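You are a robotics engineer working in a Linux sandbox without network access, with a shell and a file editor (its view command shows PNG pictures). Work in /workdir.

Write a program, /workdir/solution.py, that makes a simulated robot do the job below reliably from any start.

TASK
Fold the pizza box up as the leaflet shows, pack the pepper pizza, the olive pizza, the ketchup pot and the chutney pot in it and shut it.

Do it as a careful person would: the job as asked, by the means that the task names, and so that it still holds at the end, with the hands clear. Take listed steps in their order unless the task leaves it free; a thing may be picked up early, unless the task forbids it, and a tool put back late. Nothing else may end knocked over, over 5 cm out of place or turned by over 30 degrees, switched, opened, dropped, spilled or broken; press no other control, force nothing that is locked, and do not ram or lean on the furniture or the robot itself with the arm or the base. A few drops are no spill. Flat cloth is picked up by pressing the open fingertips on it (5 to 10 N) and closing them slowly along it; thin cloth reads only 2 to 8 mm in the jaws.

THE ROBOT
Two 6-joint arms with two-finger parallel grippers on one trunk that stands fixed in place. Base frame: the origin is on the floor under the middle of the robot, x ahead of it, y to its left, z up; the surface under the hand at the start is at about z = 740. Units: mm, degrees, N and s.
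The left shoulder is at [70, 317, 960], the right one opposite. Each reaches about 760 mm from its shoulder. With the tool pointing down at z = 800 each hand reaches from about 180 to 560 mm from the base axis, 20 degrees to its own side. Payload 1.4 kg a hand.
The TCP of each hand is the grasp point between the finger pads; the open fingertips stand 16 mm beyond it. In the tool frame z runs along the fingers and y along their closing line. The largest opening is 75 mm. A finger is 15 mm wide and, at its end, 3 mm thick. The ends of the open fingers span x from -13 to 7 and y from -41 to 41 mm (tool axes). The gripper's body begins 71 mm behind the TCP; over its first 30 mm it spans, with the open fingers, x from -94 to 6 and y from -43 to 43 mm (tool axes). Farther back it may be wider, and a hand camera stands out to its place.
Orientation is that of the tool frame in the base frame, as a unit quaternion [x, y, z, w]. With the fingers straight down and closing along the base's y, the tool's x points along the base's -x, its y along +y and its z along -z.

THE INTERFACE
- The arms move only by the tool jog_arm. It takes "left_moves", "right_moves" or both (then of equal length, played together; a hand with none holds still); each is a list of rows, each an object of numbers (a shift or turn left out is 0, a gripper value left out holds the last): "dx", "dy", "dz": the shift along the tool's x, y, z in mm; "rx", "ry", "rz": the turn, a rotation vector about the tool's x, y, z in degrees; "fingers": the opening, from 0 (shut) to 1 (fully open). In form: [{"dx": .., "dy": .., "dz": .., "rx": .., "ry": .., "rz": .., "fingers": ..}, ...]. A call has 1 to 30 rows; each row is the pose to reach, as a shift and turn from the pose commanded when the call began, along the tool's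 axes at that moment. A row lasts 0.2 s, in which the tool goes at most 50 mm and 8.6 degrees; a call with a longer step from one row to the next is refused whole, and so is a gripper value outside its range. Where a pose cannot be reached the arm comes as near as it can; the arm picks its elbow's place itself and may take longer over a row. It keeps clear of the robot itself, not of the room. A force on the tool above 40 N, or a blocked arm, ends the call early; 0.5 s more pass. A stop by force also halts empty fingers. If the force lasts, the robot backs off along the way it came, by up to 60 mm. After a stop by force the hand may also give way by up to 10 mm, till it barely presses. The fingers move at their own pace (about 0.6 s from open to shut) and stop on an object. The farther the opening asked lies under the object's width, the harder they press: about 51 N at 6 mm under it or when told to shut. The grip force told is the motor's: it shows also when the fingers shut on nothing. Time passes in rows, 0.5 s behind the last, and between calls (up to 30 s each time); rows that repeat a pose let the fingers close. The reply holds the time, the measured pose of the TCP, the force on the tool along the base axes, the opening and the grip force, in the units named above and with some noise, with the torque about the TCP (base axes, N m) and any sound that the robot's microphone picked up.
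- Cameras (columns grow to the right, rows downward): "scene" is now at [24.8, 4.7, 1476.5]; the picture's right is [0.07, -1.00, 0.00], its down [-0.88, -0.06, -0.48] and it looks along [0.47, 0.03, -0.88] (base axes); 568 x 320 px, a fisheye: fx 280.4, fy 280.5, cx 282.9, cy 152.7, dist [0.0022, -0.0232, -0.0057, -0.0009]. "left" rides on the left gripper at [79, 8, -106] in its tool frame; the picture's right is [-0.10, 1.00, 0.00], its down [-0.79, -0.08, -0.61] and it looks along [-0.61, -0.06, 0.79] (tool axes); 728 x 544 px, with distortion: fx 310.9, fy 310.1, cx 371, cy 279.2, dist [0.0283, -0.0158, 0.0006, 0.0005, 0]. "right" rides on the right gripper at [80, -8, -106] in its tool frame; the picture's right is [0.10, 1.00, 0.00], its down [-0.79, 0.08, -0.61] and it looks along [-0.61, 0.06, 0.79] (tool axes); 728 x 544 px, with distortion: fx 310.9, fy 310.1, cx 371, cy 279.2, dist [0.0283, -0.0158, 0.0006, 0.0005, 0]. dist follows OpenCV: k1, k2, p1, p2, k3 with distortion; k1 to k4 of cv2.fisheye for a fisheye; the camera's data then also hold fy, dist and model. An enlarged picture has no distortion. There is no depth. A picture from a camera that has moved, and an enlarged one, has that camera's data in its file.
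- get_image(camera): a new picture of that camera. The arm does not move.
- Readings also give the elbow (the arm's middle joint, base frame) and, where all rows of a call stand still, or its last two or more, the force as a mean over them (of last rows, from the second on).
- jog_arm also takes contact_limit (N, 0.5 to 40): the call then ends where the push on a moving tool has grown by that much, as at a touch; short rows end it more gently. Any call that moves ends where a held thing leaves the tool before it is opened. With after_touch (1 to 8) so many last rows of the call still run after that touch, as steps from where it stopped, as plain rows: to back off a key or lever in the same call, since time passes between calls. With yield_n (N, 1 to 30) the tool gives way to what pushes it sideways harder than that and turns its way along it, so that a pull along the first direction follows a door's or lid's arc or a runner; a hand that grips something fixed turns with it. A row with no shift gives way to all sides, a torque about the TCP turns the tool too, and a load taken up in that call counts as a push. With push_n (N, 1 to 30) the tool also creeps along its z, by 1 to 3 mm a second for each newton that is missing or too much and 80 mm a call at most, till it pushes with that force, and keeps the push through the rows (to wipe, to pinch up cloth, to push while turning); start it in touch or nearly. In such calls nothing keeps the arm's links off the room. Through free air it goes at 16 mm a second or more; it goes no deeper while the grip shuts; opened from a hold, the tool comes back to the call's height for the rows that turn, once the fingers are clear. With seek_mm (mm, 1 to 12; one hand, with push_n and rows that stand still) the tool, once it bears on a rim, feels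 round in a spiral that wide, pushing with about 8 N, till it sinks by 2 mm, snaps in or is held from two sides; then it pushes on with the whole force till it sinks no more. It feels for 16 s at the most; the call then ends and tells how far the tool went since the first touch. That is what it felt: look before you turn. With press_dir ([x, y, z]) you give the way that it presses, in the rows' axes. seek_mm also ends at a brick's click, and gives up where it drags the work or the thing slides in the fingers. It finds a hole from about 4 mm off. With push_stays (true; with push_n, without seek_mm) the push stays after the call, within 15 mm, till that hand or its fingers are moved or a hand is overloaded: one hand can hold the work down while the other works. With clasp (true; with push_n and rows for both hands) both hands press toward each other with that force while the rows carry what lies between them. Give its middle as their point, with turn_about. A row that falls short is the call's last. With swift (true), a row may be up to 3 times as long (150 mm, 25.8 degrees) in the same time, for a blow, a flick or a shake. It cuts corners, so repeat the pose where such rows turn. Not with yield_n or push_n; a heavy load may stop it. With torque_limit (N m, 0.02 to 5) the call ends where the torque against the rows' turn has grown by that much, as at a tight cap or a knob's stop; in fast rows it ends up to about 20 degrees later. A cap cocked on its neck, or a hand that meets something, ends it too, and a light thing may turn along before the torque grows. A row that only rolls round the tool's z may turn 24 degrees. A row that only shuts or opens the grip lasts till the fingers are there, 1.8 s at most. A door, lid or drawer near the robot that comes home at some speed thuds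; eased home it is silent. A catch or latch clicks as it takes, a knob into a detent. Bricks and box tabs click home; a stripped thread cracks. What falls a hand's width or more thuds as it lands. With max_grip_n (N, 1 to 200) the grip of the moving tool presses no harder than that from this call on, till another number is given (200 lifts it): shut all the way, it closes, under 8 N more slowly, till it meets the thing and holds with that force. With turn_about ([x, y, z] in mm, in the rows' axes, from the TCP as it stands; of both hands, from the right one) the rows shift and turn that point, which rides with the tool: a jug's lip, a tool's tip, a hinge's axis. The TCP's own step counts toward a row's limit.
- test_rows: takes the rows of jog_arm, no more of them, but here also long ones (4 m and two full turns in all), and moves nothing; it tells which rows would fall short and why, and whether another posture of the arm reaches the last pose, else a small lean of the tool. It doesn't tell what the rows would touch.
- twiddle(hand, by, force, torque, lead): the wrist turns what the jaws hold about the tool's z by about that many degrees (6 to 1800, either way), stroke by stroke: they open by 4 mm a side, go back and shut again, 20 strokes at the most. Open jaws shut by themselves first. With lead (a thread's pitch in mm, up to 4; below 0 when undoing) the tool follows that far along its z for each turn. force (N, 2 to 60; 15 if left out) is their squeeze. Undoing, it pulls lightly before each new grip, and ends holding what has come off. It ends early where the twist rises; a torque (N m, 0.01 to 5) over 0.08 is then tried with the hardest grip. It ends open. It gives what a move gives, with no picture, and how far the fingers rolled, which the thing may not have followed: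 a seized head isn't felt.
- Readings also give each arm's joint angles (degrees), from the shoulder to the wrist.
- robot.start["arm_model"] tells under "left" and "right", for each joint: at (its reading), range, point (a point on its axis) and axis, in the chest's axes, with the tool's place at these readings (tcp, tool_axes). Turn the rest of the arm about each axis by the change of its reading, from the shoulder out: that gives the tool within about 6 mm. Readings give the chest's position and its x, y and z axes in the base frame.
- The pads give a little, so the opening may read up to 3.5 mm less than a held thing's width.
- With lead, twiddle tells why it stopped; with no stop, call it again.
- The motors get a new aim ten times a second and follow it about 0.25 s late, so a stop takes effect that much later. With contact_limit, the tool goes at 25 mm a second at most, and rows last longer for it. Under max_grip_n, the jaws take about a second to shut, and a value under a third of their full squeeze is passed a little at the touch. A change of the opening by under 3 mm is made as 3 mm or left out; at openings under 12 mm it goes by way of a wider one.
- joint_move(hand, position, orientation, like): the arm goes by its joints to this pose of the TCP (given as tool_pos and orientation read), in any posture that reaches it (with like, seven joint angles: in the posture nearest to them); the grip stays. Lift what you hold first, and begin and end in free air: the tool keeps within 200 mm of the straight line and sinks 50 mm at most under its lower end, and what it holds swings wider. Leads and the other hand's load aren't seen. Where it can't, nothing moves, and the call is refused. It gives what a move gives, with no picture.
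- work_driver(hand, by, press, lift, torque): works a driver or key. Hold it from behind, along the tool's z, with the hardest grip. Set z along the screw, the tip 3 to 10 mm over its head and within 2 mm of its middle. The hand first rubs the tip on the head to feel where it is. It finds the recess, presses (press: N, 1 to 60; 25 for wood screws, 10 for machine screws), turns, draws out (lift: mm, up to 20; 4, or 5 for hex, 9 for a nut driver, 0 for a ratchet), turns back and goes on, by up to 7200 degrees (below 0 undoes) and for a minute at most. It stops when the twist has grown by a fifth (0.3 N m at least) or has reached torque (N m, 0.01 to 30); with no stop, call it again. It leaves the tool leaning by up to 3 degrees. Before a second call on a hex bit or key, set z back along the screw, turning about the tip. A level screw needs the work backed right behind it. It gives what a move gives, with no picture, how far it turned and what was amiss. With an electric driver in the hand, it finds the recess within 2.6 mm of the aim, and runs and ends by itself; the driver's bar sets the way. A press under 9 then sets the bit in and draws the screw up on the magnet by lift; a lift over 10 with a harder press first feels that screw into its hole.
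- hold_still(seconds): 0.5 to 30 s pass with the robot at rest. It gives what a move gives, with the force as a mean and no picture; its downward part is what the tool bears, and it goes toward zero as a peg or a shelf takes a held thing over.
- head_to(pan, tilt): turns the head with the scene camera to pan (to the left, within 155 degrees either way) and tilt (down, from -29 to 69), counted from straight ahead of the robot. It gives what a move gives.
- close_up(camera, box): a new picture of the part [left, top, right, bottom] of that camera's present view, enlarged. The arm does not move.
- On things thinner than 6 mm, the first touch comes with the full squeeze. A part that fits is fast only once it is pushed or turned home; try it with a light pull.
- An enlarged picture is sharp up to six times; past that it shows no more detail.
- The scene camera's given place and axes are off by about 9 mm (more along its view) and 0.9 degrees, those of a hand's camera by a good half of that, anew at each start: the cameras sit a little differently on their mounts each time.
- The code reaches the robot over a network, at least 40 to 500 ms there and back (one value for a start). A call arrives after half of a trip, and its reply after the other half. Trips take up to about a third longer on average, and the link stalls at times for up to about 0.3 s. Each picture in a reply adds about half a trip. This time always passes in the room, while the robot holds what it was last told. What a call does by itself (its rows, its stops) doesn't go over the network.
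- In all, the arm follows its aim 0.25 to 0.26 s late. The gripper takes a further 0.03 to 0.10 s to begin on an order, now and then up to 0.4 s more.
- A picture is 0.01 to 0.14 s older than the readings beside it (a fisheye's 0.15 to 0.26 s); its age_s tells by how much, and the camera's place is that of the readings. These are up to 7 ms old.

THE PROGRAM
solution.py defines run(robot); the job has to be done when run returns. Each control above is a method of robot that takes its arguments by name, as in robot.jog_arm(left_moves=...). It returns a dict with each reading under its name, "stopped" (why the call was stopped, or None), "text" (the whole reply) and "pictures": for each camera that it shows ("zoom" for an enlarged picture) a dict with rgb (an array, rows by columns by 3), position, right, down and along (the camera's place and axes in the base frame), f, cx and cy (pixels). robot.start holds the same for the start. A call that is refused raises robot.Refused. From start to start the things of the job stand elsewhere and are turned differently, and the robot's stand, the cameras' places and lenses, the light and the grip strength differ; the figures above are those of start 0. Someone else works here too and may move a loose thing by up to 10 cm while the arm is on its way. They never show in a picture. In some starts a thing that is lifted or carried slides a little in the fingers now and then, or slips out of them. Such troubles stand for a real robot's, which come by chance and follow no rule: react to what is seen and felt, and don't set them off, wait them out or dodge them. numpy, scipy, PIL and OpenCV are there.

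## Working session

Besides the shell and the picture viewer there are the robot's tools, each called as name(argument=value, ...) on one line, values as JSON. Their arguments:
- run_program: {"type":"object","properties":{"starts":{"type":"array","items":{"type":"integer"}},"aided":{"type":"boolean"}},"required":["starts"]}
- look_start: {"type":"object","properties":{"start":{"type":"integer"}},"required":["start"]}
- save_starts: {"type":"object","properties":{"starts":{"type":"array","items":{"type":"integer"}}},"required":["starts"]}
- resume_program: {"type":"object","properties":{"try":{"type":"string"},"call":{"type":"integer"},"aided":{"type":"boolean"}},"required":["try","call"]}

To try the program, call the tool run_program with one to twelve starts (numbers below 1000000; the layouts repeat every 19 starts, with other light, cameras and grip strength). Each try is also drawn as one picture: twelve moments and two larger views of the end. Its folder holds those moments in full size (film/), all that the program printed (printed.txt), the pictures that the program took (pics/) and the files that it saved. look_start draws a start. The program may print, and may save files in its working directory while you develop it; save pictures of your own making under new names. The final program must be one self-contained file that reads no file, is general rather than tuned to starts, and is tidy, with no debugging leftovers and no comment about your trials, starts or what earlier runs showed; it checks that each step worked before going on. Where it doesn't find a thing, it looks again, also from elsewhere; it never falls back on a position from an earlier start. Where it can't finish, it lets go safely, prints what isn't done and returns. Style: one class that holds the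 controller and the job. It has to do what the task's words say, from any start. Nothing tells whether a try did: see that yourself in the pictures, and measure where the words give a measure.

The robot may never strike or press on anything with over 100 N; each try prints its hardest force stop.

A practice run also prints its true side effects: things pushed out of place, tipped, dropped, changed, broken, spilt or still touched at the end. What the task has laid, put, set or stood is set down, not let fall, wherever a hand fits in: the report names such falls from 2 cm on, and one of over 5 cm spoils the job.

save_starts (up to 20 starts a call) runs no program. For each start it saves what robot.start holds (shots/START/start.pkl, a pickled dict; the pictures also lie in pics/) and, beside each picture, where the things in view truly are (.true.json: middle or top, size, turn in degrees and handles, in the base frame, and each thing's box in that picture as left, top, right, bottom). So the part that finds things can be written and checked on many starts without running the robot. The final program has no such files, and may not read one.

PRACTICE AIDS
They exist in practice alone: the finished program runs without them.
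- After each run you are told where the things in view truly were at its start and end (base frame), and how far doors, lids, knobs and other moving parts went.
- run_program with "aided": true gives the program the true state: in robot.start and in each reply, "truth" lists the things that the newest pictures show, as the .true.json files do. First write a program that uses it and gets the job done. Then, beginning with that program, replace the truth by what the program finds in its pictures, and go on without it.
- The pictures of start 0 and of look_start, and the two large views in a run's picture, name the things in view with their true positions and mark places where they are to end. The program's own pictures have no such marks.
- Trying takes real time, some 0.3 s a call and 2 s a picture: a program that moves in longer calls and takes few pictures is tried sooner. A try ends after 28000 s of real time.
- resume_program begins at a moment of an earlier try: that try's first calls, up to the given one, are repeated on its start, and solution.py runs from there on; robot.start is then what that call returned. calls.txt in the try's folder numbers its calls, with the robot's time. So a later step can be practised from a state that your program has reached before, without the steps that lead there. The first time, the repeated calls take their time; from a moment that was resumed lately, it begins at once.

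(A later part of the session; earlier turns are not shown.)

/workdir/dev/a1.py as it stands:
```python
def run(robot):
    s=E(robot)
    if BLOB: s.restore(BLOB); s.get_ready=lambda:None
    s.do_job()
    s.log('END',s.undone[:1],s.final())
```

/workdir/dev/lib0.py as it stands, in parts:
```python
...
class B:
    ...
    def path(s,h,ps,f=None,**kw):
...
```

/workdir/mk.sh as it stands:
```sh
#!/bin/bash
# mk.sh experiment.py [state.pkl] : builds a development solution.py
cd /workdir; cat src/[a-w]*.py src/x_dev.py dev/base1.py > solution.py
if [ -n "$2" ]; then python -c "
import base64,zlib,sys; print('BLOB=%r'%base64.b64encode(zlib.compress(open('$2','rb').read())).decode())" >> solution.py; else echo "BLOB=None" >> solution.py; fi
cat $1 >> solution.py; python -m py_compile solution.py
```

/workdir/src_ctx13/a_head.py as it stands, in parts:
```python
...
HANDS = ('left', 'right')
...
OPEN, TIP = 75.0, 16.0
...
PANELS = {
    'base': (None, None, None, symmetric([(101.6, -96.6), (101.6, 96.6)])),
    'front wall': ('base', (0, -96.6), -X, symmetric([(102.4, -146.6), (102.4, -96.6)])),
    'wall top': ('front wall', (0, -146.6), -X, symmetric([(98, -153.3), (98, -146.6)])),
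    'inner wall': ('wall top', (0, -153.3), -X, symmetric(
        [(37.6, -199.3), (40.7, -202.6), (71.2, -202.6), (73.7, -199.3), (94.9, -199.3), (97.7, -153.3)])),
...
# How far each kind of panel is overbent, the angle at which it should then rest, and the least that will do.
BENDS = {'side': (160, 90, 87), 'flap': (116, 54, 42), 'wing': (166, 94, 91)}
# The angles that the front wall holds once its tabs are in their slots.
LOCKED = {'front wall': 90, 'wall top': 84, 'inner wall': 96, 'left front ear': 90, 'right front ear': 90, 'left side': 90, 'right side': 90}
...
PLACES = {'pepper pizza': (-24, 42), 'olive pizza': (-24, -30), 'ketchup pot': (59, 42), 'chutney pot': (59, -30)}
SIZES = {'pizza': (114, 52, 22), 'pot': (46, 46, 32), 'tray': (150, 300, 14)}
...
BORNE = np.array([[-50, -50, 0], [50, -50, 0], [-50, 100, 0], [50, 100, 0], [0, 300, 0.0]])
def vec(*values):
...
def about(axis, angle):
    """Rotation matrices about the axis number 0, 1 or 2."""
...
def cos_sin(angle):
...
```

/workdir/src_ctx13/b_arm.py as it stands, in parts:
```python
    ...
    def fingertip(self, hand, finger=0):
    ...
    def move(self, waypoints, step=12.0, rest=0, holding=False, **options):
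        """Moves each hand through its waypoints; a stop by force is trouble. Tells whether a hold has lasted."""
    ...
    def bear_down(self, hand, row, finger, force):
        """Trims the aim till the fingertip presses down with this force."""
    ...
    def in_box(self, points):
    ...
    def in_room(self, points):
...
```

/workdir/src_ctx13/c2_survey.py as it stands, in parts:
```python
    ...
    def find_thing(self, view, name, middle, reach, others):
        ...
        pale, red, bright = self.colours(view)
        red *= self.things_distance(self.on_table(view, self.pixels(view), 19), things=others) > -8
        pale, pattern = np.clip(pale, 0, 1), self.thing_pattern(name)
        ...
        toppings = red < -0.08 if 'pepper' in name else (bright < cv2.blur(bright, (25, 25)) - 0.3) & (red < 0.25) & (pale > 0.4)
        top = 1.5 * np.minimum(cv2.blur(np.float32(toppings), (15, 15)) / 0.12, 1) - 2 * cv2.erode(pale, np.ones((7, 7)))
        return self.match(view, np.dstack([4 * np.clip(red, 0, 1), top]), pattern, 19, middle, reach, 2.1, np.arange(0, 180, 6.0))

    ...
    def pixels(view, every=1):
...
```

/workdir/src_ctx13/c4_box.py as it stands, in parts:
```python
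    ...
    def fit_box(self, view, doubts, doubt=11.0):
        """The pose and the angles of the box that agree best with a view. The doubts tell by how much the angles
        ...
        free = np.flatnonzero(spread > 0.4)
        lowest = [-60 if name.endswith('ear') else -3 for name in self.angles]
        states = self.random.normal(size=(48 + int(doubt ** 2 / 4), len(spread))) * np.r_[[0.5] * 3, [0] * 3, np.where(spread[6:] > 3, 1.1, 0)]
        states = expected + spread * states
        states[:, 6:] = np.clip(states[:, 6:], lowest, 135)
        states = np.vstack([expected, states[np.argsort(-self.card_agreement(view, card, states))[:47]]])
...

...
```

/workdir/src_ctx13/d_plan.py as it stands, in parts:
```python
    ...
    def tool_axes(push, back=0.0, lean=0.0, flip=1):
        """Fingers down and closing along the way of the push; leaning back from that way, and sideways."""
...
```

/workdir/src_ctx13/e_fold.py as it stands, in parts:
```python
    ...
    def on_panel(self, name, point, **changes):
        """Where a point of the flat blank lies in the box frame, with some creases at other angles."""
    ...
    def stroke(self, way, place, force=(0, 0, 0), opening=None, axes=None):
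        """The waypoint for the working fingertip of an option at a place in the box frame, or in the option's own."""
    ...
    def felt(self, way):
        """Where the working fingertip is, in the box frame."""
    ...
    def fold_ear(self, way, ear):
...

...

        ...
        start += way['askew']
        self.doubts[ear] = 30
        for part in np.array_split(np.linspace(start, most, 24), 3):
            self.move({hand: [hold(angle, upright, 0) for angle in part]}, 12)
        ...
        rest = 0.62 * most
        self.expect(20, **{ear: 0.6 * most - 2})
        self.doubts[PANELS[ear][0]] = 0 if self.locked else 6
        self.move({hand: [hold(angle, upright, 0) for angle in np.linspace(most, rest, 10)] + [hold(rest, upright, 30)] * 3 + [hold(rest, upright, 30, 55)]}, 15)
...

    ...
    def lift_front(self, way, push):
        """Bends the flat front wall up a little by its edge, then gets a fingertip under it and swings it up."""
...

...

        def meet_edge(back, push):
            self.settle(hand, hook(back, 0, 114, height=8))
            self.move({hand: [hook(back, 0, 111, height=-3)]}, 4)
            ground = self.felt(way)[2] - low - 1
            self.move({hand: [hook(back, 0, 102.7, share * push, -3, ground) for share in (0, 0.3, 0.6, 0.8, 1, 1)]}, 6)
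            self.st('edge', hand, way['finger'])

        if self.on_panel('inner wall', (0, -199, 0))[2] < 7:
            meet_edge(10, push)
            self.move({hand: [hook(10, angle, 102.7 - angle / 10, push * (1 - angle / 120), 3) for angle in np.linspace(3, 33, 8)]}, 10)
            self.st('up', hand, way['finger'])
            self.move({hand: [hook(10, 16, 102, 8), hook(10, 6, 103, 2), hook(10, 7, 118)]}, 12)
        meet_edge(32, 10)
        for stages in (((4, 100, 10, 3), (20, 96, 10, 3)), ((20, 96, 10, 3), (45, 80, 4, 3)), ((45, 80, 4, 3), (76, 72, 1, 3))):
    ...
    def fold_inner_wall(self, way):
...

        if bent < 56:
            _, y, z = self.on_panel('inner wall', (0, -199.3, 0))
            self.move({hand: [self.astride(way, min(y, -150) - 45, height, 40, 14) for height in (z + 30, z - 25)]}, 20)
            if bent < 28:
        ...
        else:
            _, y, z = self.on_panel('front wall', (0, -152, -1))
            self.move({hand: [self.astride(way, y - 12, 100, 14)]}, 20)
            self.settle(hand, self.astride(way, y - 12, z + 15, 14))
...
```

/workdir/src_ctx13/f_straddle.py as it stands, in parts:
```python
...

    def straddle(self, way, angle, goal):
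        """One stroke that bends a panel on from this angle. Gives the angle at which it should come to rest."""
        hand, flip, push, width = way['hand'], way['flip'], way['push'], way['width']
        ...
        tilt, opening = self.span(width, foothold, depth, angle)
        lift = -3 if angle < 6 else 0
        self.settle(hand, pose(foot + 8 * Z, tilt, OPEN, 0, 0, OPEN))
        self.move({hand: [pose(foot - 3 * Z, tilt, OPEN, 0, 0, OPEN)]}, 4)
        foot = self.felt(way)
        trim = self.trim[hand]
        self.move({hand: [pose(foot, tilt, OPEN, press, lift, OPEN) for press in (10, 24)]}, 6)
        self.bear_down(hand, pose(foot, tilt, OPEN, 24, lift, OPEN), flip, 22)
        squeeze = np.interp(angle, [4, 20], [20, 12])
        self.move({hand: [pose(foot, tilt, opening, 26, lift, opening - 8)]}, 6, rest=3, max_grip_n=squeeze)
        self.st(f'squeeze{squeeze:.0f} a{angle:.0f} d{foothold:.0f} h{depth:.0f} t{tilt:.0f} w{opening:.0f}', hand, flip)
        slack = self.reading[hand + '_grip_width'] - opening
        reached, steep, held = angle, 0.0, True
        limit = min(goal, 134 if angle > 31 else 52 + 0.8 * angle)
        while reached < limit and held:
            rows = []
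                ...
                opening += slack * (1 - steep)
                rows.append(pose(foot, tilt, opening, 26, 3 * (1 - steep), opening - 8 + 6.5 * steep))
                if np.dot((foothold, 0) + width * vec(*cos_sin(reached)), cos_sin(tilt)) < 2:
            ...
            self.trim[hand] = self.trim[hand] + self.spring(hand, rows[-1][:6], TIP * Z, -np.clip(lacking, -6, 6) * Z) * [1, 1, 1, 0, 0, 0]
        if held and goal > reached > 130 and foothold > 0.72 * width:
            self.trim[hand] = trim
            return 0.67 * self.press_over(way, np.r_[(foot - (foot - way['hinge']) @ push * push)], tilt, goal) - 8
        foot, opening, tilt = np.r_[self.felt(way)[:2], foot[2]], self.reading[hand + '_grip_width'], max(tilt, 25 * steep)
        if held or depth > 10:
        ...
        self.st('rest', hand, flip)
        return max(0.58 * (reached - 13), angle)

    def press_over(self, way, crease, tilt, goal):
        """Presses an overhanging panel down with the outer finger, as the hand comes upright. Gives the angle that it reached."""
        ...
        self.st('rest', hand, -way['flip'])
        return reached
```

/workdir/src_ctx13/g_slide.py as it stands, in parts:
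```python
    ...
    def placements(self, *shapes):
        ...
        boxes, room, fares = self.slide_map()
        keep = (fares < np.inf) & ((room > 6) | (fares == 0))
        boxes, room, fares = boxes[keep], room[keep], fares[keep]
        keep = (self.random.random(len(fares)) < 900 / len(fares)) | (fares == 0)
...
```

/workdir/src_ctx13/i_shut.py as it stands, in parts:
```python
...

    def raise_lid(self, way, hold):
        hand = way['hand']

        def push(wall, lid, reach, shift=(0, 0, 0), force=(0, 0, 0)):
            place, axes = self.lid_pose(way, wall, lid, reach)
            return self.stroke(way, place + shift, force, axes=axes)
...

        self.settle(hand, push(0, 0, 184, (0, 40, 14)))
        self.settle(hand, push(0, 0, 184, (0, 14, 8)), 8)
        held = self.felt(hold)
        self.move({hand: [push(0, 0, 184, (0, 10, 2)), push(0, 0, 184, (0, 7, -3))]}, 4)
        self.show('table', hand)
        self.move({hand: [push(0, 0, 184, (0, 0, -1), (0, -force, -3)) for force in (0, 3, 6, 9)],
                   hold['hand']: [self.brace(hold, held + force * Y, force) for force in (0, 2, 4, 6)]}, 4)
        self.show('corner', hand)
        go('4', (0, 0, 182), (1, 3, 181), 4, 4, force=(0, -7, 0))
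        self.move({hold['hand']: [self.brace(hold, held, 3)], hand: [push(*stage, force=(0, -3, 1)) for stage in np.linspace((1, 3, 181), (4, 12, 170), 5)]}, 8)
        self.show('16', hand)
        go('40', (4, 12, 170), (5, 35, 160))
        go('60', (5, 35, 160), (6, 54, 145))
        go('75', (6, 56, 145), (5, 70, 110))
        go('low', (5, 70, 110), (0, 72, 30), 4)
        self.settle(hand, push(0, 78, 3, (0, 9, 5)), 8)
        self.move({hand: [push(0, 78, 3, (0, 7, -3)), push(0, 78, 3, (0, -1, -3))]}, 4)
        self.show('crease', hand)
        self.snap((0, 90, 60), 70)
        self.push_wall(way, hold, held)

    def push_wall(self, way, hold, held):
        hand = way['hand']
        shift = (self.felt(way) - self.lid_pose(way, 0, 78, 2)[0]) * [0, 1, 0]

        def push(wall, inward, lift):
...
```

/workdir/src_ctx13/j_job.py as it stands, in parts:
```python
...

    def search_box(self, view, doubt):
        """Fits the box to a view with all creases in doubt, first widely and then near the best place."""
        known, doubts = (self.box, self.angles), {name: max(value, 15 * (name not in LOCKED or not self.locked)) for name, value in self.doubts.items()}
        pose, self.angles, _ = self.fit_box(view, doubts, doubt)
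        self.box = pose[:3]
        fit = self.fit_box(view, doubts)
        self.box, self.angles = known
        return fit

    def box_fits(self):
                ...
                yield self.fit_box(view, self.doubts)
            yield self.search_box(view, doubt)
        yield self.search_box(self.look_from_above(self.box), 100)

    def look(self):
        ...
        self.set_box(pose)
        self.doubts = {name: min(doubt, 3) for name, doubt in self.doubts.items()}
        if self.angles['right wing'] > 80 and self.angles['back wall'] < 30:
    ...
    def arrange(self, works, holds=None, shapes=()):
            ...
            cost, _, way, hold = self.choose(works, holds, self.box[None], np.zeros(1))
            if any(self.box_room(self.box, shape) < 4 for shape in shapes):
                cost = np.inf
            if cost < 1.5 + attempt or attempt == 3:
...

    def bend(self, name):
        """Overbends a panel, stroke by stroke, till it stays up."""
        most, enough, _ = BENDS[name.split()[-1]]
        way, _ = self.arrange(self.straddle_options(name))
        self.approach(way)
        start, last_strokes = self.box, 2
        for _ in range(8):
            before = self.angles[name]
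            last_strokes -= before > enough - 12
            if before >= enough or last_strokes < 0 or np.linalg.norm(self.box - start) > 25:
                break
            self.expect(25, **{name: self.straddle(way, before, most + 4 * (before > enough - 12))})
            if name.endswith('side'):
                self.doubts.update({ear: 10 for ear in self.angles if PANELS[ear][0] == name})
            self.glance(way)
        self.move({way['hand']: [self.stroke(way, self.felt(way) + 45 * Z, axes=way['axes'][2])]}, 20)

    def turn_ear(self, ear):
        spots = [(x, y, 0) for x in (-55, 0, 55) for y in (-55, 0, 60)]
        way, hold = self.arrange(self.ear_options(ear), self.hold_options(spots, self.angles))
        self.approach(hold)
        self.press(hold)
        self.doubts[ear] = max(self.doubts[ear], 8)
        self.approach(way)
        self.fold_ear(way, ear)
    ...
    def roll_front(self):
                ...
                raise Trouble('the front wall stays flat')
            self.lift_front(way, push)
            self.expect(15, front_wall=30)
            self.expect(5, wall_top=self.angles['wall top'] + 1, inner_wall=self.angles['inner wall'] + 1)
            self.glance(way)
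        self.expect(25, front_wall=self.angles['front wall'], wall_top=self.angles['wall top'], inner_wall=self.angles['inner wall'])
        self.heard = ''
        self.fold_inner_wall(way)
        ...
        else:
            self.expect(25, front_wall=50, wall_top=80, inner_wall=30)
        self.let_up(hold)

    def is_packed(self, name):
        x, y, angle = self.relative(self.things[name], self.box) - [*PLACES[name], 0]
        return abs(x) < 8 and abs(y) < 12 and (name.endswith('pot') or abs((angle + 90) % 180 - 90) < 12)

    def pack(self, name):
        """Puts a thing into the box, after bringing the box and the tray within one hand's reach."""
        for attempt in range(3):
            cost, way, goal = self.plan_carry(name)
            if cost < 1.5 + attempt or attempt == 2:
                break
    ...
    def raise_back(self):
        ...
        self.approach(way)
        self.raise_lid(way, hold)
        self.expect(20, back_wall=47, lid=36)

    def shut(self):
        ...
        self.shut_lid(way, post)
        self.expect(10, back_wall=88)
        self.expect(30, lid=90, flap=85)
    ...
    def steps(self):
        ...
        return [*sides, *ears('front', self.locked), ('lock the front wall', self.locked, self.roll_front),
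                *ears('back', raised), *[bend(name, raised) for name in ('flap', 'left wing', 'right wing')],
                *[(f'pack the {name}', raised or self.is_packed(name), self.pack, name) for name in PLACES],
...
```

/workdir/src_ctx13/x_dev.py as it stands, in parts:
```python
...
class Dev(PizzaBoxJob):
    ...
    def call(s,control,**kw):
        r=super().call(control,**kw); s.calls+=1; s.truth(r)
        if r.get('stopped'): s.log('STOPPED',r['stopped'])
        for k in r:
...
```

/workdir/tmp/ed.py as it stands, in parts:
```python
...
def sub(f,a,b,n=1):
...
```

```bash
cd /workdir; sed -n '194,206p' src/h_pack.py >/dev/null; sed -n '/        if kept:/,$p' src/h_pack.py; cat > tmp/p14a.py <<'E'
from ed import *
# twin mask
sub('c2',"self.pixels(view), 19), things=others) > -8","self.pixels(view), 16), things=others) > 0")
sub('c2',"""        top = 1.5 * np.minimum(cv2.blur(np.float32(toppings), (15, 15)) / 0.12, 1) - 2 * cv2.erode(pale, np.ones((7, 7)))
""","""        top = 1.5 * np.minimum(cv2.blur(np.float32(toppings), (15, 15)) / 0.12, 1) - 2 * cv2.erode(pale, np.ones((7, 7)))
""")
# bounds in the fit
sub('c4',"""        of some creases may have changed, the doubt how far the box may have moved.\"\"\"""","""        of the creases may be off, twice that at most; the doubt tells how far the box may have moved.\"\"\"""")
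sub('c4',"""        lowest = [-60 if name.endswith('ear') else -3 for name in self.angles]
""","""        lowest = np.maximum(expected[6:] - 2 * spread[6:], [-60 if name.endswith('ear') else -3 for name in self.angles])
        highest = np.minimum(expected[6:] + 2 * spread[6:], 135)
""")
sub('c4',"np.clip(states[:, 6:], lowest, 135)","np.clip(states[:, 6:], lowest, highest)",2)
sub('j',"""    def search_box(self, view, doubt):
        \"\"\"Fits the box to a view with all creases in doubt, first widely and then near the best place.\"\"\"
        known, doubts = (self.box, self.angles), {name: max(value, 15 * (name not in LOCKED or not self.locked)) for name, value in self.doubts.items()}
        pose, self.angles, _ = self.fit_box(view, doubts, doubt)
        self.box = pose[:3]
        fit = self.fit_box(view, doubts)
        self.box, self.angles = known
        return fit
""","""    def expect_between(self, name, low, high):
        self.expect((high - low) / 4, **{name: (low + high) / 2})

    def search_box(self, view, doubt, slack):
        \"\"\"Fits the box to a view with all creases in some doubt, first widely and then near the best place.\"\"\"
        known, doubts = self.box, {name: max(value, slack * (name not in LOCKED or not self.locked)) for name, value in self.doubts.items()}
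        self.box = self.fit_box(view, doubts, doubt)[0][:3]
        fit = self.fit_box(view, doubts)
        self.box = known
        return fit
""")
sub('j',"""            yield self.search_box(view, doubt)
        yield self.search_box(self.look_from_above(self.box), 100)""","""            yield self.search_box(view, doubt, doubt / 12)
        yield self.search_box(self.look_from_above(self.box), 100, 25)""")
sub('j',"{name: min(doubt, 3) for name, doubt in self.doubts.items()}","{name: min(doubt, 2) for name, doubt in self.doubts.items()}")
# table room
sub('j',"""            if any(self.box_room(self.box, shape) < 4 for shape in shapes):
""","""            if attempt < 3 and (self.table_room(self.in_room(BORNE)).min() < 0 or any(self.box_room(self.box, shape) < 4 for shape in shapes)):
""")
sub('g',"""        keep = (fares < np.inf) & ((room > 6) | (fares == 0))
""","""        keep = (fares < np.inf) & ((room > 6) | (fares == 0) & (self.table_room(self.in_room(BORNE)).min() >= 0))
""")
sub('a',"BENDS = {'side': (160, 90, 87), 'flap': (116, 54, 42), 'wing': (166, 94, 91)}","BENDS = {'side': (166, 87, 84), 'flap': (116, 54, 42), 'wing': (170, 94, 92)}")
between('j',"    def bend(self, name):","    def turn_ear",'''    def bend(self, name):
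        """Overbends a panel, stroke by stroke, till it stays up. Its first strokes are short ones."""
        most, enough, _ = BENDS[name.split()[-1]]
        way, _ = self.arrange(self.straddle_options(name))
        self.doubts[name] = max(self.doubts[name], 10)
        self.approach(way)
        start, last_strokes, reached = self.box, 2, 0
        for dip in np.roll([2, 3.5, 1, 5, 2, 3.5, 0, 6.5], self.tries[f'fold the {name}']):
            before = self.angles[name]
            last_strokes -= before > enough - 12
            if before >= enough or last_strokes < 0 or np.linalg.norm(self.box - start) > 25:
                break
            goal = most if before > 31 or before > 24 and reached > 69 else 52 + 0.8 * before
            self.expect_between(name, before - 8, 0.6 * goal + 4)
            reached = self.straddle(way, before, goal, dip)
            self.expect_between(name, before - 8, max(0.6 * reached + 4, before + 4) + 6 * (reached > 140))
            for ear in self.angles:
                if PANELS[ear][0] == name and reached > 140:
                    self.expect_between(ear, -50, 4)
            self.glance(way)
            self.doubts[name] = 4
        self.move({way['hand']: [self.stroke(way, self.felt(way) + 45 * Z, axes=way['axes'][2])]}, 20)

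''')
sub('j',"self.doubts[ear] = max(self.doubts[ear], 8)","self.doubts[ear] = max(self.doubts[ear], 12)")
sub('j',"""        self.expect(25, front_wall=self.angles['front wall'], wall_top=self.angles['wall top'], inner_wall=self.angles['inner wall'])
""","")
sub('j',"""        else:
            self.expect(25, front_wall=50, wall_top=80, inner_wall=30)
""","")
sub('e',"""        if bent < 56:
            _, y, z = self.on_panel('inner wall', (0, -199.3, 0))
""","""        edge, top = self.on_panel('inner wall', (0, -199.3, 0)), self.on_panel('front wall', (0, -152, -1))
        self.expect(25, front_wall=50, wall_top=50, inner_wall=45)
        if bent < 56:
            _, y, z = edge
""")
sub('e',"""            _, y, z = self.on_panel('front wall', (0, -152, -1))
""","""            _, y, z = top
""")
sub('j',"""            self.lift_front(way, push)
            self.expect(15, front_wall=30)
            self.expect(5, wall_top=self.angles['wall top'] + 1, inner_wall=self.angles['inner wall'] + 1)
""","""            self.lift_front(way, push)
""")
sub('e',"""        if self.on_panel('inner wall', (0, -199, 0))[2] < 7:
            meet_edge(10, push)
""","""        flat = self.on_panel('inner wall', (0, -199, 0))[2] < 7
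        self.expect(15, front_wall=28)
        self.expect(10, wall_top=self.angles['wall top'] + 4, inner_wall=self.angles['inner wall'] + 1)
        if flat:
            meet_edge(10, push, 3)
""")
sub('e',"meet_edge(32, 10)","meet_edge(32, 8, 0)")
sub('e',"def meet_edge(back, push):","def meet_edge(back, push, down):")
sub('e',"""            ground = self.felt(way)[2] - low - 1
            self.move({hand: [hook(back, 0, 102.7, share * push, -3, ground) for share in (0, 0.3, 0.6, 0.8, 1, 1)]}, 6)
""","""            ground = self.felt(way)[2] - low + 3.5 - 1.5 * down
            self.move({hand: [hook(back, 0, 111, height=ground)] + [hook(back, 0, 102.7, share * push, -down, ground) for share in (0, 0.3, 0.6, 0.8, 1, 1)]}, 6)
""")
# ears
sub('e',"""        self.doubts[ear] = 30
""","""        self.expect_between(ear, start - 30, 98)
""")
sub('e',"""        self.expect(20, **{ear: 0.6 * most - 2})
""","""        if 1.2 < self.reading[hand + '_grip_width'] < 5:
            self.expect(9, **{ear: max(0.6 * most - 2, start)})
""")
# packing
between('j',"    def is_packed","    def pack(",'''    def is_packed(self, name):
        """Whether a thing lies near its place in the box, clear of the ways of the wings, the flap and the back wall."""
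        x, y, angle = self.relative(self.things[name], self.box)
        half = vec(*SIZES[name.split()[-1]][:2]) / 2
        if name.endswith('pizza'):
            half = abs(about(2, angle)[:2, :2]) @ (half - 5) + 5
        return np.hypot(x - PLACES[name][0], y - PLACES[name][1]) < 18 and abs(x) + half[0] < 89 and -72 < y - half[1] and y + half[1] < 89

''')
sub('j',"*ears('back', raised),","*ears('back', raised or len(self.loose_things()) < len(self.things)),")
sub('j',"""        self.raise_lid(way, hold)
        self.expect(20, back_wall=47, lid=36)
""","""        self.expect(17, back_wall=31, lid=28)
        self.raise_lid(way, hold)
""")
sub('j',"self.expect(10, back_wall=88)","self.expect(20, back_wall=80)")
# straddle
sub('f','''    def straddle(self, way, angle, goal):
        """One stroke that bends a panel on from this angle. Gives the angle at which it should come to rest."""''','''    def straddle(self, way, angle, goal, dip):
        """One stroke that bends a panel on from this angle; at a flat one the outer finger dips by some degrees.
        Gives the angle that it should have reached."""''')
sub('f',"""        lift = -3 if angle < 6 else 0
        self.settle(hand, pose(foot + 8 * Z, tilt, OPEN, 0, 0, OPEN))
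        self.move({hand: [pose(foot - 3 * Z, tilt, OPEN, 0, 0, OPEN)]}, 4)
        foot = self.felt(way)
        trim = self.trim[hand]
        self.move({hand: [pose(foot, tilt, OPEN, press, lift, OPEN) for press in (10, 24)]}, 6)
        self.bear_down(hand, pose(foot, tilt, OPEN, 24, lift, OPEN), flip, 22)
""","""        dip *= angle < 6
        self.settle(hand, pose(foot + 8 * Z, tilt, OPEN, 0, 0, OPEN))
        self.move({hand: [pose(foot - 3 * Z, tilt, OPEN, 0, 0, OPEN)]}, 4)
        foot = self.felt(way)
        trim = self.trim[hand]
        self.move({hand: [pose(foot, tilt - dip, OPEN, press, 0, OPEN) for press in (10, 22)]}, 6)
        self.bear_down(hand, pose(foot, tilt - dip, OPEN, 22, 0, OPEN), flip, 22)
""")
sub('f',"pose(foot, tilt, opening, 26, lift, opening - 8)]}","pose(foot, tilt - dip, opening, 24, 0, opening - 8)]}")
sub('f',"squeeze{squeeze:.0f} a{angle:.0f}","squeeze{squeeze:.0f} a{angle:.0f} dip{dip:.0f}")
sub('f',"""        limit = min(goal, 134 if angle > 31 else 52 + 0.8 * angle)
""","""        limit = min(goal, 154 if foothold > 35 and angle > 45 else 140)
""")
sub('f',"rows.append(pose(foot, tilt, opening, 26, 3 * (1 - steep),","rows.append(pose(foot, tilt - dip * max(0.6 - reached / 60, 0), opening, 24, 3 * (1 - steep),")
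sub('f',"""        if held and goal > reached > 130 and foothold > 0.72 * width:
            self.trim[hand] = trim
            return 0.67 * self.press_over(way, np.r_[(foot - (foot - way['hinge']) @ push * push)], tilt, goal) - 8
""","""        radius = np.linalg.norm((foothold, 0) - self.reading[hand + '_grip_width'] * vec(*cos_sin(tilt)))
        if limit > 140 and reached > 135 and foothold > 1.42 * self.reading[hand + '_grip_width']:
            self.trim[hand] = trim
            return self.press_over(way, foot[2], radius, tilt, goal)
""")
sub('f',"return max(0.58 * (reached - 13), angle)","return reached")
between('f',"    def press_over",None,'''    def press_over(self, way, ground, radius, tilt, goal):
        """Presses an overhanging panel down with the outer finger, as the hand comes upright. Gives the angle that it reached."""
        hand, push, outer = way['hand'], way['push'], dict(way, finger=-way['flip'])
        opening = self.reading[hand + '_grip_width']

        def bent():
            return 180 - np.degrees(np.arcsin(np.clip((self.felt(outer)[2] - ground) / radius, 0, 1)))

        def arc(angle):
            c, s = cos_sin(angle)
            return radius * (s * Z - c * push)

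        def pose(angle, tilt, force):
            return self.stroke(outer, crease + arc(angle), force * (0.22 * push - Z), opening, self.tool_axes(push, -tilt, way['lean'], way['flip']))

        start = bent()
        crease = self.felt(outer) - arc(start)
        stages = [(start, tilt, 19), (start + 3, 22, 19), (start + 6, 4, 19), (goal, -2, 17), (goal, -2, 22), (goal, -2, 27), (goal, -2, 32)]
        for first, last in zip(stages, stages[1:]):
            self.move({hand: [pose(*stage) for stage in np.linspace(first, last, 5)[1:]]}, 6, max_grip_n=200)
            self.st(f'over {last[1]} {last[2]} felt {bent():.0f} from {start:.0f} r{radius:.0f}', hand, -way['flip'])
            if last[1] < 0 and (bent() > goal or self.force(hand)[2] > 27):
                break
        reached = bent()
        self.call('hold_still', seconds=10); self.st('dwell', hand, -way['flip'])
        self.move({hand: [pose(*stage) for stage in np.linspace((145, 0, 0), (65, 0, 0), 6)]}, 8)
        self.move({hand: [self.stroke(outer, crease + height * Z - 18 * push, opening=OPEN, axes=self.tool_axes(push, -20, way['lean'], way['flip']))
                          for height in (radius + 10, 60)]}, 14, rest=2)
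        self.st('rest', hand, -way['flip'])
        return max(reached, 150)
''')
# lid
between('i',"        self.settle(hand, push(0, 0, 184, (0, 40, 14)))","        go('75'",'''        self.settle(hand, push(0, 0, 184, (0, 40, 14)))
        self.settle(hand, push(0, 0, 184, (0, 14, 8)), 8)
        held = self.felt(hold)
        if flat:
            self.move({hand: [push(0, 0, 184, (0, 10, 2)), push(0, 0, 184, (0, 8, -2))]}, 4)
            self.show('table', hand)
            ground = (self.felt(way)[2] + 1) * Z
            self.move({hand: [push(0, 0, 184, ground + 8 * Y)] + [push(0, 0, 184, ground, (0, -force, -2)) for force in (0, 3, 6, 9)],
                       hold['hand']: [self.brace(hold, held + force * Y, force) for force in (0, 0, 2, 4, 6)]}, 4)
            self.show('corner', hand)
            for first, last in itertools.pairwise(((0, 0, 8), (1, 3, 7), (3, 12, 6), (5, 40, 5), (6, 68, 4))):
                rows = [push(wall, lid, 184, ground, (0, -force * cos_sin(wall + lid - 12)[0], -force * cos_sin(wall + lid - 12)[1]))
                        for wall, lid, force in np.linspace(first, last, 7)[1:]]
                self.move({hand: rows, hold['hand']: [self.brace(hold, held + (last[2] - 4) * Y, last[2] - 2)]}, 10)
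                self.show(f'arc {last[1]}', hand)
            self.call('hold_still', seconds=5)
            go('down', (6, 64, 186), (3, 36, 188))
            go('off', (3, 36, 188), (0, 10, 204))
        else:
            self.move({hand: [push(0, 10, 204)]})
        go('under', (0, 10, 204), (1, 12, 154), step=8)
        self.snap((0, 300, 40), 70)
        go('40', (1, 12, 154), (5, 35, 152))
        go('60', (5, 35, 152), (6, 54, 145))
''')
sub('i',"""    def raise_lid(self, way, hold):
        hand = way['hand']
""",'''    def raise_lid(self, way, hold):
        """Lifts a flat lid by its far edge till it stays up a little; then gets under it and down to its crease."""
        hand, flat = way['hand'], self.angles['back wall'] + self.angles['lid'] < 14
        self.expect(17, back_wall=31, lid=28)
''')
sub('j',"""        self.expect(17, back_wall=31, lid=28)
""","")
sub('x',"s.log('STOPPED',r['stopped'])","s.log('STOPPED',r['stopped'][:70],[(r[h+'_contact_force'],s.in_box(s.fingertip(h))) for h in HANDS if h in r['stopped']] if s.box is not None else '')")
E
cd tmp && python p14a.py; python --version; cd ..; grep -n "def table_room" src/*; sed -n '/        if kept:/,$p' src/h_pack.py | head -0
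```

```text
        if kept:
            self.peek(hand)
            self.settle(hand, hold(goal, 0, 40))
            kept = self.move({hand: [hold(goal, 0, -1)]}, 5, rest=2, holding=True) and holding()
        self.st('set', hand)
        here = np.r_[self.aimed_joints(hand), width + 10]
        self.move({hand: [here] * 4})
        self.anchor(hand)
        position, axes = self.pose(hand)
        self.move({hand: [np.r_[self.solve(hand, position + height * Z, axes), width + 10] for height in (15, 40, 70)]}, 15)
        if kept:
            self.things[name] = goal
        return kept
Python 3.13.15
src/g_slide.py:75:    def table_room(self, points):
```

```bash
cd /workdir; python - <<'E'
import sys; sys.path.insert(0,'tmp')
from ed import *
sub('i',"""            for first, last in itertools.pairwise(((0, 0, 8), (1, 3, 7), (3, 12, 6), (5, 40, 5), (6, 68, 4))):
""","""            stages = (0, 0, 8), (1, 3, 7), (3, 12, 6), (5, 40, 5), (6, 68, 4)
            for first, last in zip(stages, stages[1:]):
""")
E
grep -h -E "\] ear 1[0-9][0-9] " runs/079_start*/log.txt | sed -E 's/.* w ([0-9.]+) .*/\1/' | sort -n | uniq -c | tr '\n' ' '; ./mk.sh dev/a1.py; cat tmp/fake.py | head -40; time python tmp/fake.py 7; tail -3 tmp/fk/7/out.txt; tail -5 tmp/fk/7/log.txt | cut -c1-200
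```

```text
      4 0.0       3 2.2       9 2.3      21 2.4       6 2.5       4 2.6       1 2.7       1 3.2 """kinematic stand-in for the robot: catches code errors and planning failures. Layouts with survey pictures only."""
import sys,pickle,json,numpy as np,importlib.util,os,glob
from util import load
from scipy.spatial.transform import Rotation as Rot
sp=importlib.util.spec_from_file_location('sol','/workdir/solution.py'); sol=importlib.util.module_from_spec(sp); sp.loader.exec_module(sol)
class Fake:
    Refused=Exception
    def __init__(s,st):
        s.d=[d for d in sorted(glob.glob('/workdir/runs/07[12]_start*')) if int(d.split('start')[1])%19==st][0]
        s.start=pickle.load(open(f'/workdir/shots/{st}/start.pkl','rb')); s.start['truth']=json.load(open(f'/workdir/shots/{st}/pics/000_scene.true.json'))['things']
        s.r={k:v for k,v in s.start.items() if k not in('pictures','truth')}; s.r['stopped']=None
        s.p={h:(np.array(s.r[h+'_tool_pos']),Rot.from_quat(s.r[h+'_orientation']).as_matrix()) for h in('left','right')}
    def jog_arm(s,left_moves=None,right_moves=None,**kw):
        s.g=kw.get('max_grip_n',getattr(s,'g',0)); s.r=dict(s.r); s.r['heard']='click' if kw.get('max_grip_n')==5 else ''
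        for h,m in(('left',left_moves),('right',right_moves)):
            if not m: continue
            assert len(m)<=30; p0,R0=s.p[h]; lp,lR=p0,R0
            for r in m:
                p=p0+R0@[r['dx'],r['dy'],r['dz']]; R=R0@Rot.from_rotvec([r['rx'],r['ry'],r['rz']],degrees=True).as_matrix()
                assert np.linalg.norm(p-lp)<50 and np.degrees(Rot.from_matrix(lR.T@R).magnitude())<8.6; lp,lR=p,R
            s.p[h]=p,R; s.r[h+'_tool_pos']=p.tolist(); s.r[h+'_orientation']=Rot.from_matrix(R).as_quat().tolist(); s.r[h+'_gripper_force']=10*(m[-1]['fingers']<.99); s.r[h+'_grip_width']=m[-1]['fingers']*75 or (48 if s.g in(3,6) else 2.5); n=len(m)
        s.r['time_s']+=.7+.2*n; return s.r
    def get_image(s,camera): return {'pictures':dict(s.start['pictures'],scene=load(sorted(glob.glob(s.d+'/pics/*_scene.png'))[1]))}
    def close_up(s,**k): return {'pictures':{'zoom':load(s.d+'/pics/014_zoom.png' if '064' in s.d else sorted(glob.glob(s.d+'/pics/*_zoom.png'))[0])}}
    def joint_move(s,hand,position,orientation,**k): s.p[hand]=np.array(position),Rot.from_quat(orientation).as_matrix(); return s.r
    def head_to(s,**k): return s.r
    def hold_still(s,**k): return s.r
def cal(s):
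    f=s.find_blank(); s.box=s.tbox(); s.box[2]%=360; o,a=s.box_frame(); s.mounts['scene']=np.r_[o+a@f[1]-f[0]['given'][0],sol.turn_vector(a@f[2]@f[0]['given'][1].T)]; s.survey(); s.zero=(s.box,s.box)
    for n in sol.PLACES: s.things[n]=s.mapped(n)
if __name__=='__main__':
    sol.E.calibrate=cal; sol.E.save=lambda s,t,f=sol.E.save:f(s,t.split('_',1)[-1]); sol.E.st=lambda *a:0
    for st in sys.argv[1:]:
        os.makedirs(f'/workdir/tmp/fk/{st}',exist_ok=True); os.chdir(f'/workdir/tmp/fk/{st}'); os.system('rm -f *.pkl')
        f=Fake(int(st))
        if sol.BLOB:
            import zlib,base64; d=pickle.loads(zlib.decompress(base64.b64decode(sol.BLOB))); f.r=dict(d['reading']); f.p=dict(d['aim'])
        print('==',st,flush=True); so=sys.stdout; sys.stdout=open("out.txt","w"); sol.run(f); sys.stdout=so; os.system("grep -c '] slide' log.txt | tr '\\n' ' '; grep '] plan' log.txt | sed -E 's/.*plan [a-z ]+ ([0-9.inf]+) ([lr]).*/\\1\\2/' | tr '\\n' ' '; grep -o 'cpu [0-9]*$' log.txt | tail -1; tail -1 log.txt | cut -c1-60")
== 7
6 0.0r 0.0r 1.22l 0.73l 1.74l 1.14r 0.59r 0.0r 0.27r 1.36r 0.35r 0.34l 0.21l 0.02l 0.28r 2.2l 0.0l 0.0l 0.0l 0.0l cpu 71
[879 1455s] END []  box[ 432. -180.  141.]
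The box is folded, packed and shut.
[877 1448s] KEY jog_arm heard 
[878 1455s] KEY jog_arm heard 
[879 1455s] LOOKED press the lid home  box[ 432. -180.  141.] SEEN FW90 WT84 IW96 BW80 L90 F85 RS90 RFE90 RBE85 RW96 LS90 LFE90 LBE85 LW96
[879 1455s] SAVED press_the_lid_home call 879
[879 1455s] END []  box[ 432. -180.  141.]
real	1m12.814s
user	1m4.668s
sys	0m6.299s
```

run_program(starts=[19,20,21,24,26,28,29,30,31,33,36,37], aided=true)

```text
start 19: the program ran to its end; ended at 2462 s after 1331 calls; force stops 4, the hardest at 51 N; side effects: none; picture: runs/080_start19/film.png
truly, at the start (base frame, mm): pizza box middle [340.0, 123.0, 741.0], turned -179.0 degrees; pepper pizza middle [505.0, 614.0, 755.0], turned -40.0 degrees; pizza box inside top [340.0, 122.0, 743.0], turned -179.0 degrees; olive pizza middle [452.0, 547.0, 755.0], turned -36.0 degrees; ketchup pot middle [355.0, 486.0, 760.0], turned -38.0 degrees; chutney pot middle [415.0, 439.0, 760.0], turned -38.0 degrees; pizza box right back ear middle [215.0, 0.0, 741.0], turned to 0.0 degrees (shut 90.0, open 0.0); pizza box back wall middle [342.0, 1.0, 741.0], turned to -0.0 degrees (shut 90.0, open 0.0); pizza box right side middle [213.0, 121.0, 741.0], turned to 0.0 degrees (shut 90.0, open 0.0); pizza box right lid wing middle [227.0, -121.0, 741.0], turned to 0.0 degrees (shut 90.0, open 0.0); pizza box lid middle [344.0, -115.0, 741.0], turned to 0.0 degrees (shut 90.0, open 0.0); pizza box right front ear middle [211.0, 243.0, 741.0], turned to -0.0 degrees (shut 90.0, open 0.0); pizza box left back ear middle [468.0, 4.0, 741.0], turned to 0.0 degrees (shut 90.0, open 0.0); pizza box front wall middle [337.0, 245.0, 741.0], turned to -0.0 degrees (shut 90.0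, open 0.0); pizza box left side middle [466.0, 126.0, 741.0], turned to 0.0 degrees (shut 90.0, open 0.0); pizza box wall top middle [337.0, 273.0, 741.0], turned to -0.0 degrees (shut 90.0, open 0.0)
truly, at the end (base frame, mm): pizza box middle [459.0, -113.0, 742.0], turned -155.0 degrees; pepper pizza middle [505.0, 614.0, 755.0], turned -40.0 degrees; pizza box inside top [460.0, -115.0, 743.0], turned -155.0 degrees; olive pizza middle [452.0, 547.0, 755.0], turned -36.0 degrees; ketchup pot middle [355.0, 486.0, 760.0], turned -38.0 degrees; chutney pot middle [415.0, 439.0, 760.0], turned -38.0 degrees; serving tray middle [441.0, 533.0, 747.0], turned -38.0 degrees
truly, parts that move: pizza box right back ear turns from 90 (shut) to 0 (open) degrees: 0 at the start, -13.8 to 1 on the way, -0.9 at the end; pizza box back wall turns from 90 (shut) to 0 (open) degrees: -0 at the start, -1.9 to 2.4 on the way, -0 at the end; pizza box right side turns from 90 (shut) to 0 (open) degrees: 0 at the start, 0 to 141.3 on the way, 83.5 at the end; pizza box right lid wing turns from 90 (shut) to 0 (open) degrees: 0 at the start, 0 to 1.2 on the way, 1.2 at the end; pizza box lid turns from 90 (shut) to 0 (open) degrees: 0 at the start, -0.1 to 0.5 on the way, -0 at the end; pizza box right front ear turns from 90 (shut) to 0 (open) degrees: -0 at the start, -13.9 to 144.2 on the way, 86.1 at the end; pizza box left back ear turns from 90 (shut) to 0 (open) degrees: 0 at the start, -11.6 to 0.4 on the way, -0.8 at the end; pizza box front wall turns from 90 (shut) to 0 (open) degrees: -0 at the start, -0.1 to 93.7 on the way, 53.1 at the end
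fold the right side: the arm was stopped: stopped in row 7 (right hand): the force on the tool passed its limit at 46 N (the readings are from after the stop); the commanded pose is now the measured one
fold the right side: the arm was stopped: stopped in row 6 (right hand): the force on the tool passed its limit at 51 N (the readings are from after the stop); the commanded pose is now the measured one
turn in the right front ear: the arm was stopped: stopped in row 11 (right hand): the force on the tool passed its limit at 40 N (the readings are from after the stop); the commanded pose is now the measured one
lock the front wall: the arm was stopped: stopped in row 8 (right hand): the force on the tool passed its limit at 40 N (the readings are from after the stop); the commanded pose is now the measured one
Not done: lock the front wall; turn in the left back ear; turn in the right back ear; fold the flap; fold the left wing; fold the right wing; pack the pepper pizza; pack the olive pizza; pack the ketchup pot; pack the chutney pot; raise the back wall; shut the lid; press the lid home

start 20: the program ran to its end; ended at 3070 s after 1633 calls; force stops 0; side effects: none; picture: runs/080_start20/film.png
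truly, at the start (base frame, mm): pizza box middle [336.0, -200.0, 741.0], turned 153.0 degrees; pepper pizza middle [398.0, 214.0, 755.0], turned 68.0 degrees; pizza box inside top [335.0, -202.0, 743.0], turned 153.0 degrees; olive pizza middle [478.0, 184.0, 755.0], turned 72.0 degrees; ketchup pot middle [566.0, 111.0, 760.0], turned 70.0 degrees; chutney pot middle [593.0, 182.0, 760.0], turned 70.0 degrees; pizza box front wall middle [392.0, -92.0, 741.0], turned to -0.0 degrees (shut 90.0, open 0.0); pizza box wall top middle [405.0, -67.0, 741.0], turned to -0.0 degrees (shut 90.0, open 0.0); pizza box inner wall middle [418.0, -42.0, 741.0], turned to 0.0 degrees (shut 90.0, open 0.0); pizza box left side middle [448.0, -258.0, 741.0], turned to 0.0 degrees (shut 90.0, open 0.0); pizza box right side middle [223.0, -142.0, 741.0], turned to 0.0 degrees (shut 90.0, open 0.0); pizza box left front ear middle [504.0, -150.0, 741.0], turned to -0.0 degrees (shut 90.0, open 0.0); pizza box right front ear middle [280.0, -33.0, 741.0], turned to -0.0 degrees (shut 90.0, open 0.0); pizza box back wall middle [280.0, -308.0, 741.0], turned to -0.0 degrees (shut 90.0, open 0.0); pizza box left back ear middle [392.0, -366.0, 741.0], turned to 0.0 degrees (shut 90.0, open 0.0); box leaflet middle [663.0, -185.0, 873.0], turned -92.0 degrees
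truly, at the end (base frame, mm): pizza box middle [408.0, -29.0, 741.0], turned 159.0 degrees; blue t-shirt middle [413.0, 549.0, 772.0], its own corners (two of the hem, then the upper outer ends) [[334.0, 545.0, 741.0], [406.0, 553.0, 741.0], [462.0, 451.0, 741.0], [358.0, 626.0, 741.0]], the middle of its top edge [497.0, 527.0, 745.0], 20% lying open
truly, parts that move: pizza box front wall turns from 90 (shut) to 0 (open) degrees: -0 at the start, -0 to 91 on the way, 89.5 at the end; pizza box wall top turns from 90 (shut) to 0 (open) degrees: -0 at the start, -0 to 98.1 on the way, 81.4 at the end; pizza box inner wall turns from 90 (shut) to 0 (open) degrees: 0 at the start, 0 to 110 on the way, 97.6 at the end; pizza box left side turns from 90 (shut) to 0 (open) degrees: 0 at the start, 0 to 150.8 on the way, 89.6 at the end; pizza box right side turns from 90 (shut) to 0 (open) degrees: 0 at the start, 0 to 139.1 on the way, 89.6 at the end; pizza box left front ear turns from 90 (shut) to 0 (open) degrees: -0 at the start, -39.1 to 143.9 on the way, 89.6 at the end; pizza box right front ear turns from 90 (shut) to 0 (open) degrees: -0 at the start, -7 to 144.1 on the way, 89.6 at the end; pizza box back wall turns from 90 (shut) to 0 (open) degrees: -0 at the start, -1 to 90.5 on the way, 87.9 at the end
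The box is folded, packed and shut.

start 21: the program ran to its end; ended at 2796 s after 1271 calls; force stops 2, the hardest at 44 N; side effects: none; picture: runs/080_start21/film.png
truly, at the start (base frame, mm): pizza box middle [480.0, -288.0, 741.0], turned 166.0 degrees; pepper pizza middle [434.0, 250.0, 755.0], turned 25.0 degrees; pizza box inside top [479.0, -290.0, 743.0], turned 166.0 degrees; olive pizza middle [473.0, 173.0, 755.0], turned 29.0 degrees; ketchup pot middle [487.0, 60.0, 760.0], turned 27.0 degrees; chutney pot middle [555.0, 94.0, 760.0], turned 27.0 degrees; pizza box right side middle [357.0, -257.0, 741.0], turned to 0.0 degrees (shut 90.0, open 0.0); pizza box right front ear middle [387.0, -138.0, 741.0], turned to -0.0 degrees (shut 90.0, open 0.0); pizza box right back ear middle [327.0, -375.0, 741.0], turned to 0.0 degrees (shut 90.0, open 0.0); pizza box front wall middle [510.0, -170.0, 741.0], turned to -0.0 degrees (shut 90.0, open 0.0); pizza box wall top middle [517.0, -143.0, 741.0], turned to -0.0 degrees (shut 90.0, open 0.0); pizza box inner wall middle [524.0, -116.0, 741.0], turned to 0.0 degrees (shut 90.0, open 0.0); pizza box back wall middle [450.0, -406.0, 741.0], turned to -0.0 degrees (shut 90.0, open 0.0); pizza box left side middle [603.0, -319.0, 741.0], turned to 0.0 degrees (shut 90.0, open 0.0); pizza box right lid wing middle [307.0, -494.0, 741.0], turned to 0.0 degrees (shut 90.0, open 0.0); pizza box left front ear middle [633.0, -200.0, 741.0], turned to -0.0 degrees (shut 90.0, open 0.0)
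truly, at the end (base frame, mm): pizza box middle [396.0, -185.0, 742.0], turned -172.0 degrees; pepper pizza middle [441.0, 255.0, 755.0], turned 31.0 degrees; pizza box inside top [396.0, -186.0, 743.0], turned -172.0 degrees; olive pizza middle [488.0, 182.0, 755.0], turned 35.0 degrees; ketchup pot middle [514.0, 71.0, 760.0], turned 33.0 degrees; chutney pot middle [578.0, 112.0, 760.0], turned 33.0 degrees; pizza box right lid wing middle [312.0, -440.0, 742.0], turned to 0.1 degrees (shut 90.0, open 0.0); pizza box right back ear middle [308.0, -319.0, 766.0], turned to -0.9 degrees (shut 90.0, open 0.0); pizza box lid middle [428.0, -421.0, 741.0], turned to 0.0 degrees (shut 90.0, open 0.0); pizza box lid flap middle [443.0, -532.0, 742.0], turned to 0.1 degrees (shut 90.0, open 0.0); pizza box right side middle [292.0, -198.0, 766.0], turned to 82.0 degrees (shut 90.0, open 0.0)
truly, parts that move: pizza box right side turns from 90 (shut) to 0 (open) degrees: 0 at the start, 0 to 138.5 on the way, 82 at the end; pizza box right front ear turns from 90 (shut) to 0 (open) degrees: -0 at the start, -5.8 to 144.1 on the way, 86 at the end; pizza box right back ear turns from 90 (shut) to 0 (open) degrees: 0 at the start, -5.8 to 0 on the way, -0.9 at the end; pizza box front wall turns from 90 (shut) to 0 (open) degrees: -0 at the start, -0 to 92.3 on the way, 52.4 at the end; pizza box wall top turns from 90 (shut) to 0 (open) degrees: -0 at the start, -0 to 60.8 on the way, 33.5 at the end; pizza box inner wall turns from 90 (shut) to 0 (open) degrees: 0 at the start, 0 to 121.9 on the way, 73.1 at the end; pizza box back wall turns from 90 (shut) to 0 (open) degrees: -0 at the start, -1.8 to 1.1 on the way, -0 at the end; pizza box left side turns from 90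 (shut) to 0 (open) degrees: 0 at the start, 0 to 140.1 on the way, 83.4 at the end
fold the right side: the arm was stopped: stopped in row 6 (left hand): the force on the tool passed its limit at 44 N (the readings are from after the stop); the commanded pose is now the measured one
lock the front wall: the arm was stopped: stopped in row 4 (left hand): the force on the tool passed its limit at 40 N (the readings are from after the stop); the commanded pose is now the measured one
Not done: lock the front wall; turn in the left back ear; turn in the right back ear; fold the flap; fold the left wing; fold the right wing; pack the pepper pizza; pack the olive pizza; pack the ketchup pot; pack the chutney pot; raise the back wall; shut the lid; press the lid home

start 24: the program ran to its end; ended at 2384 s after 1342 calls; force stops 2, the hardest at 44 N; side effects: none; picture: runs/080_start24/film.png
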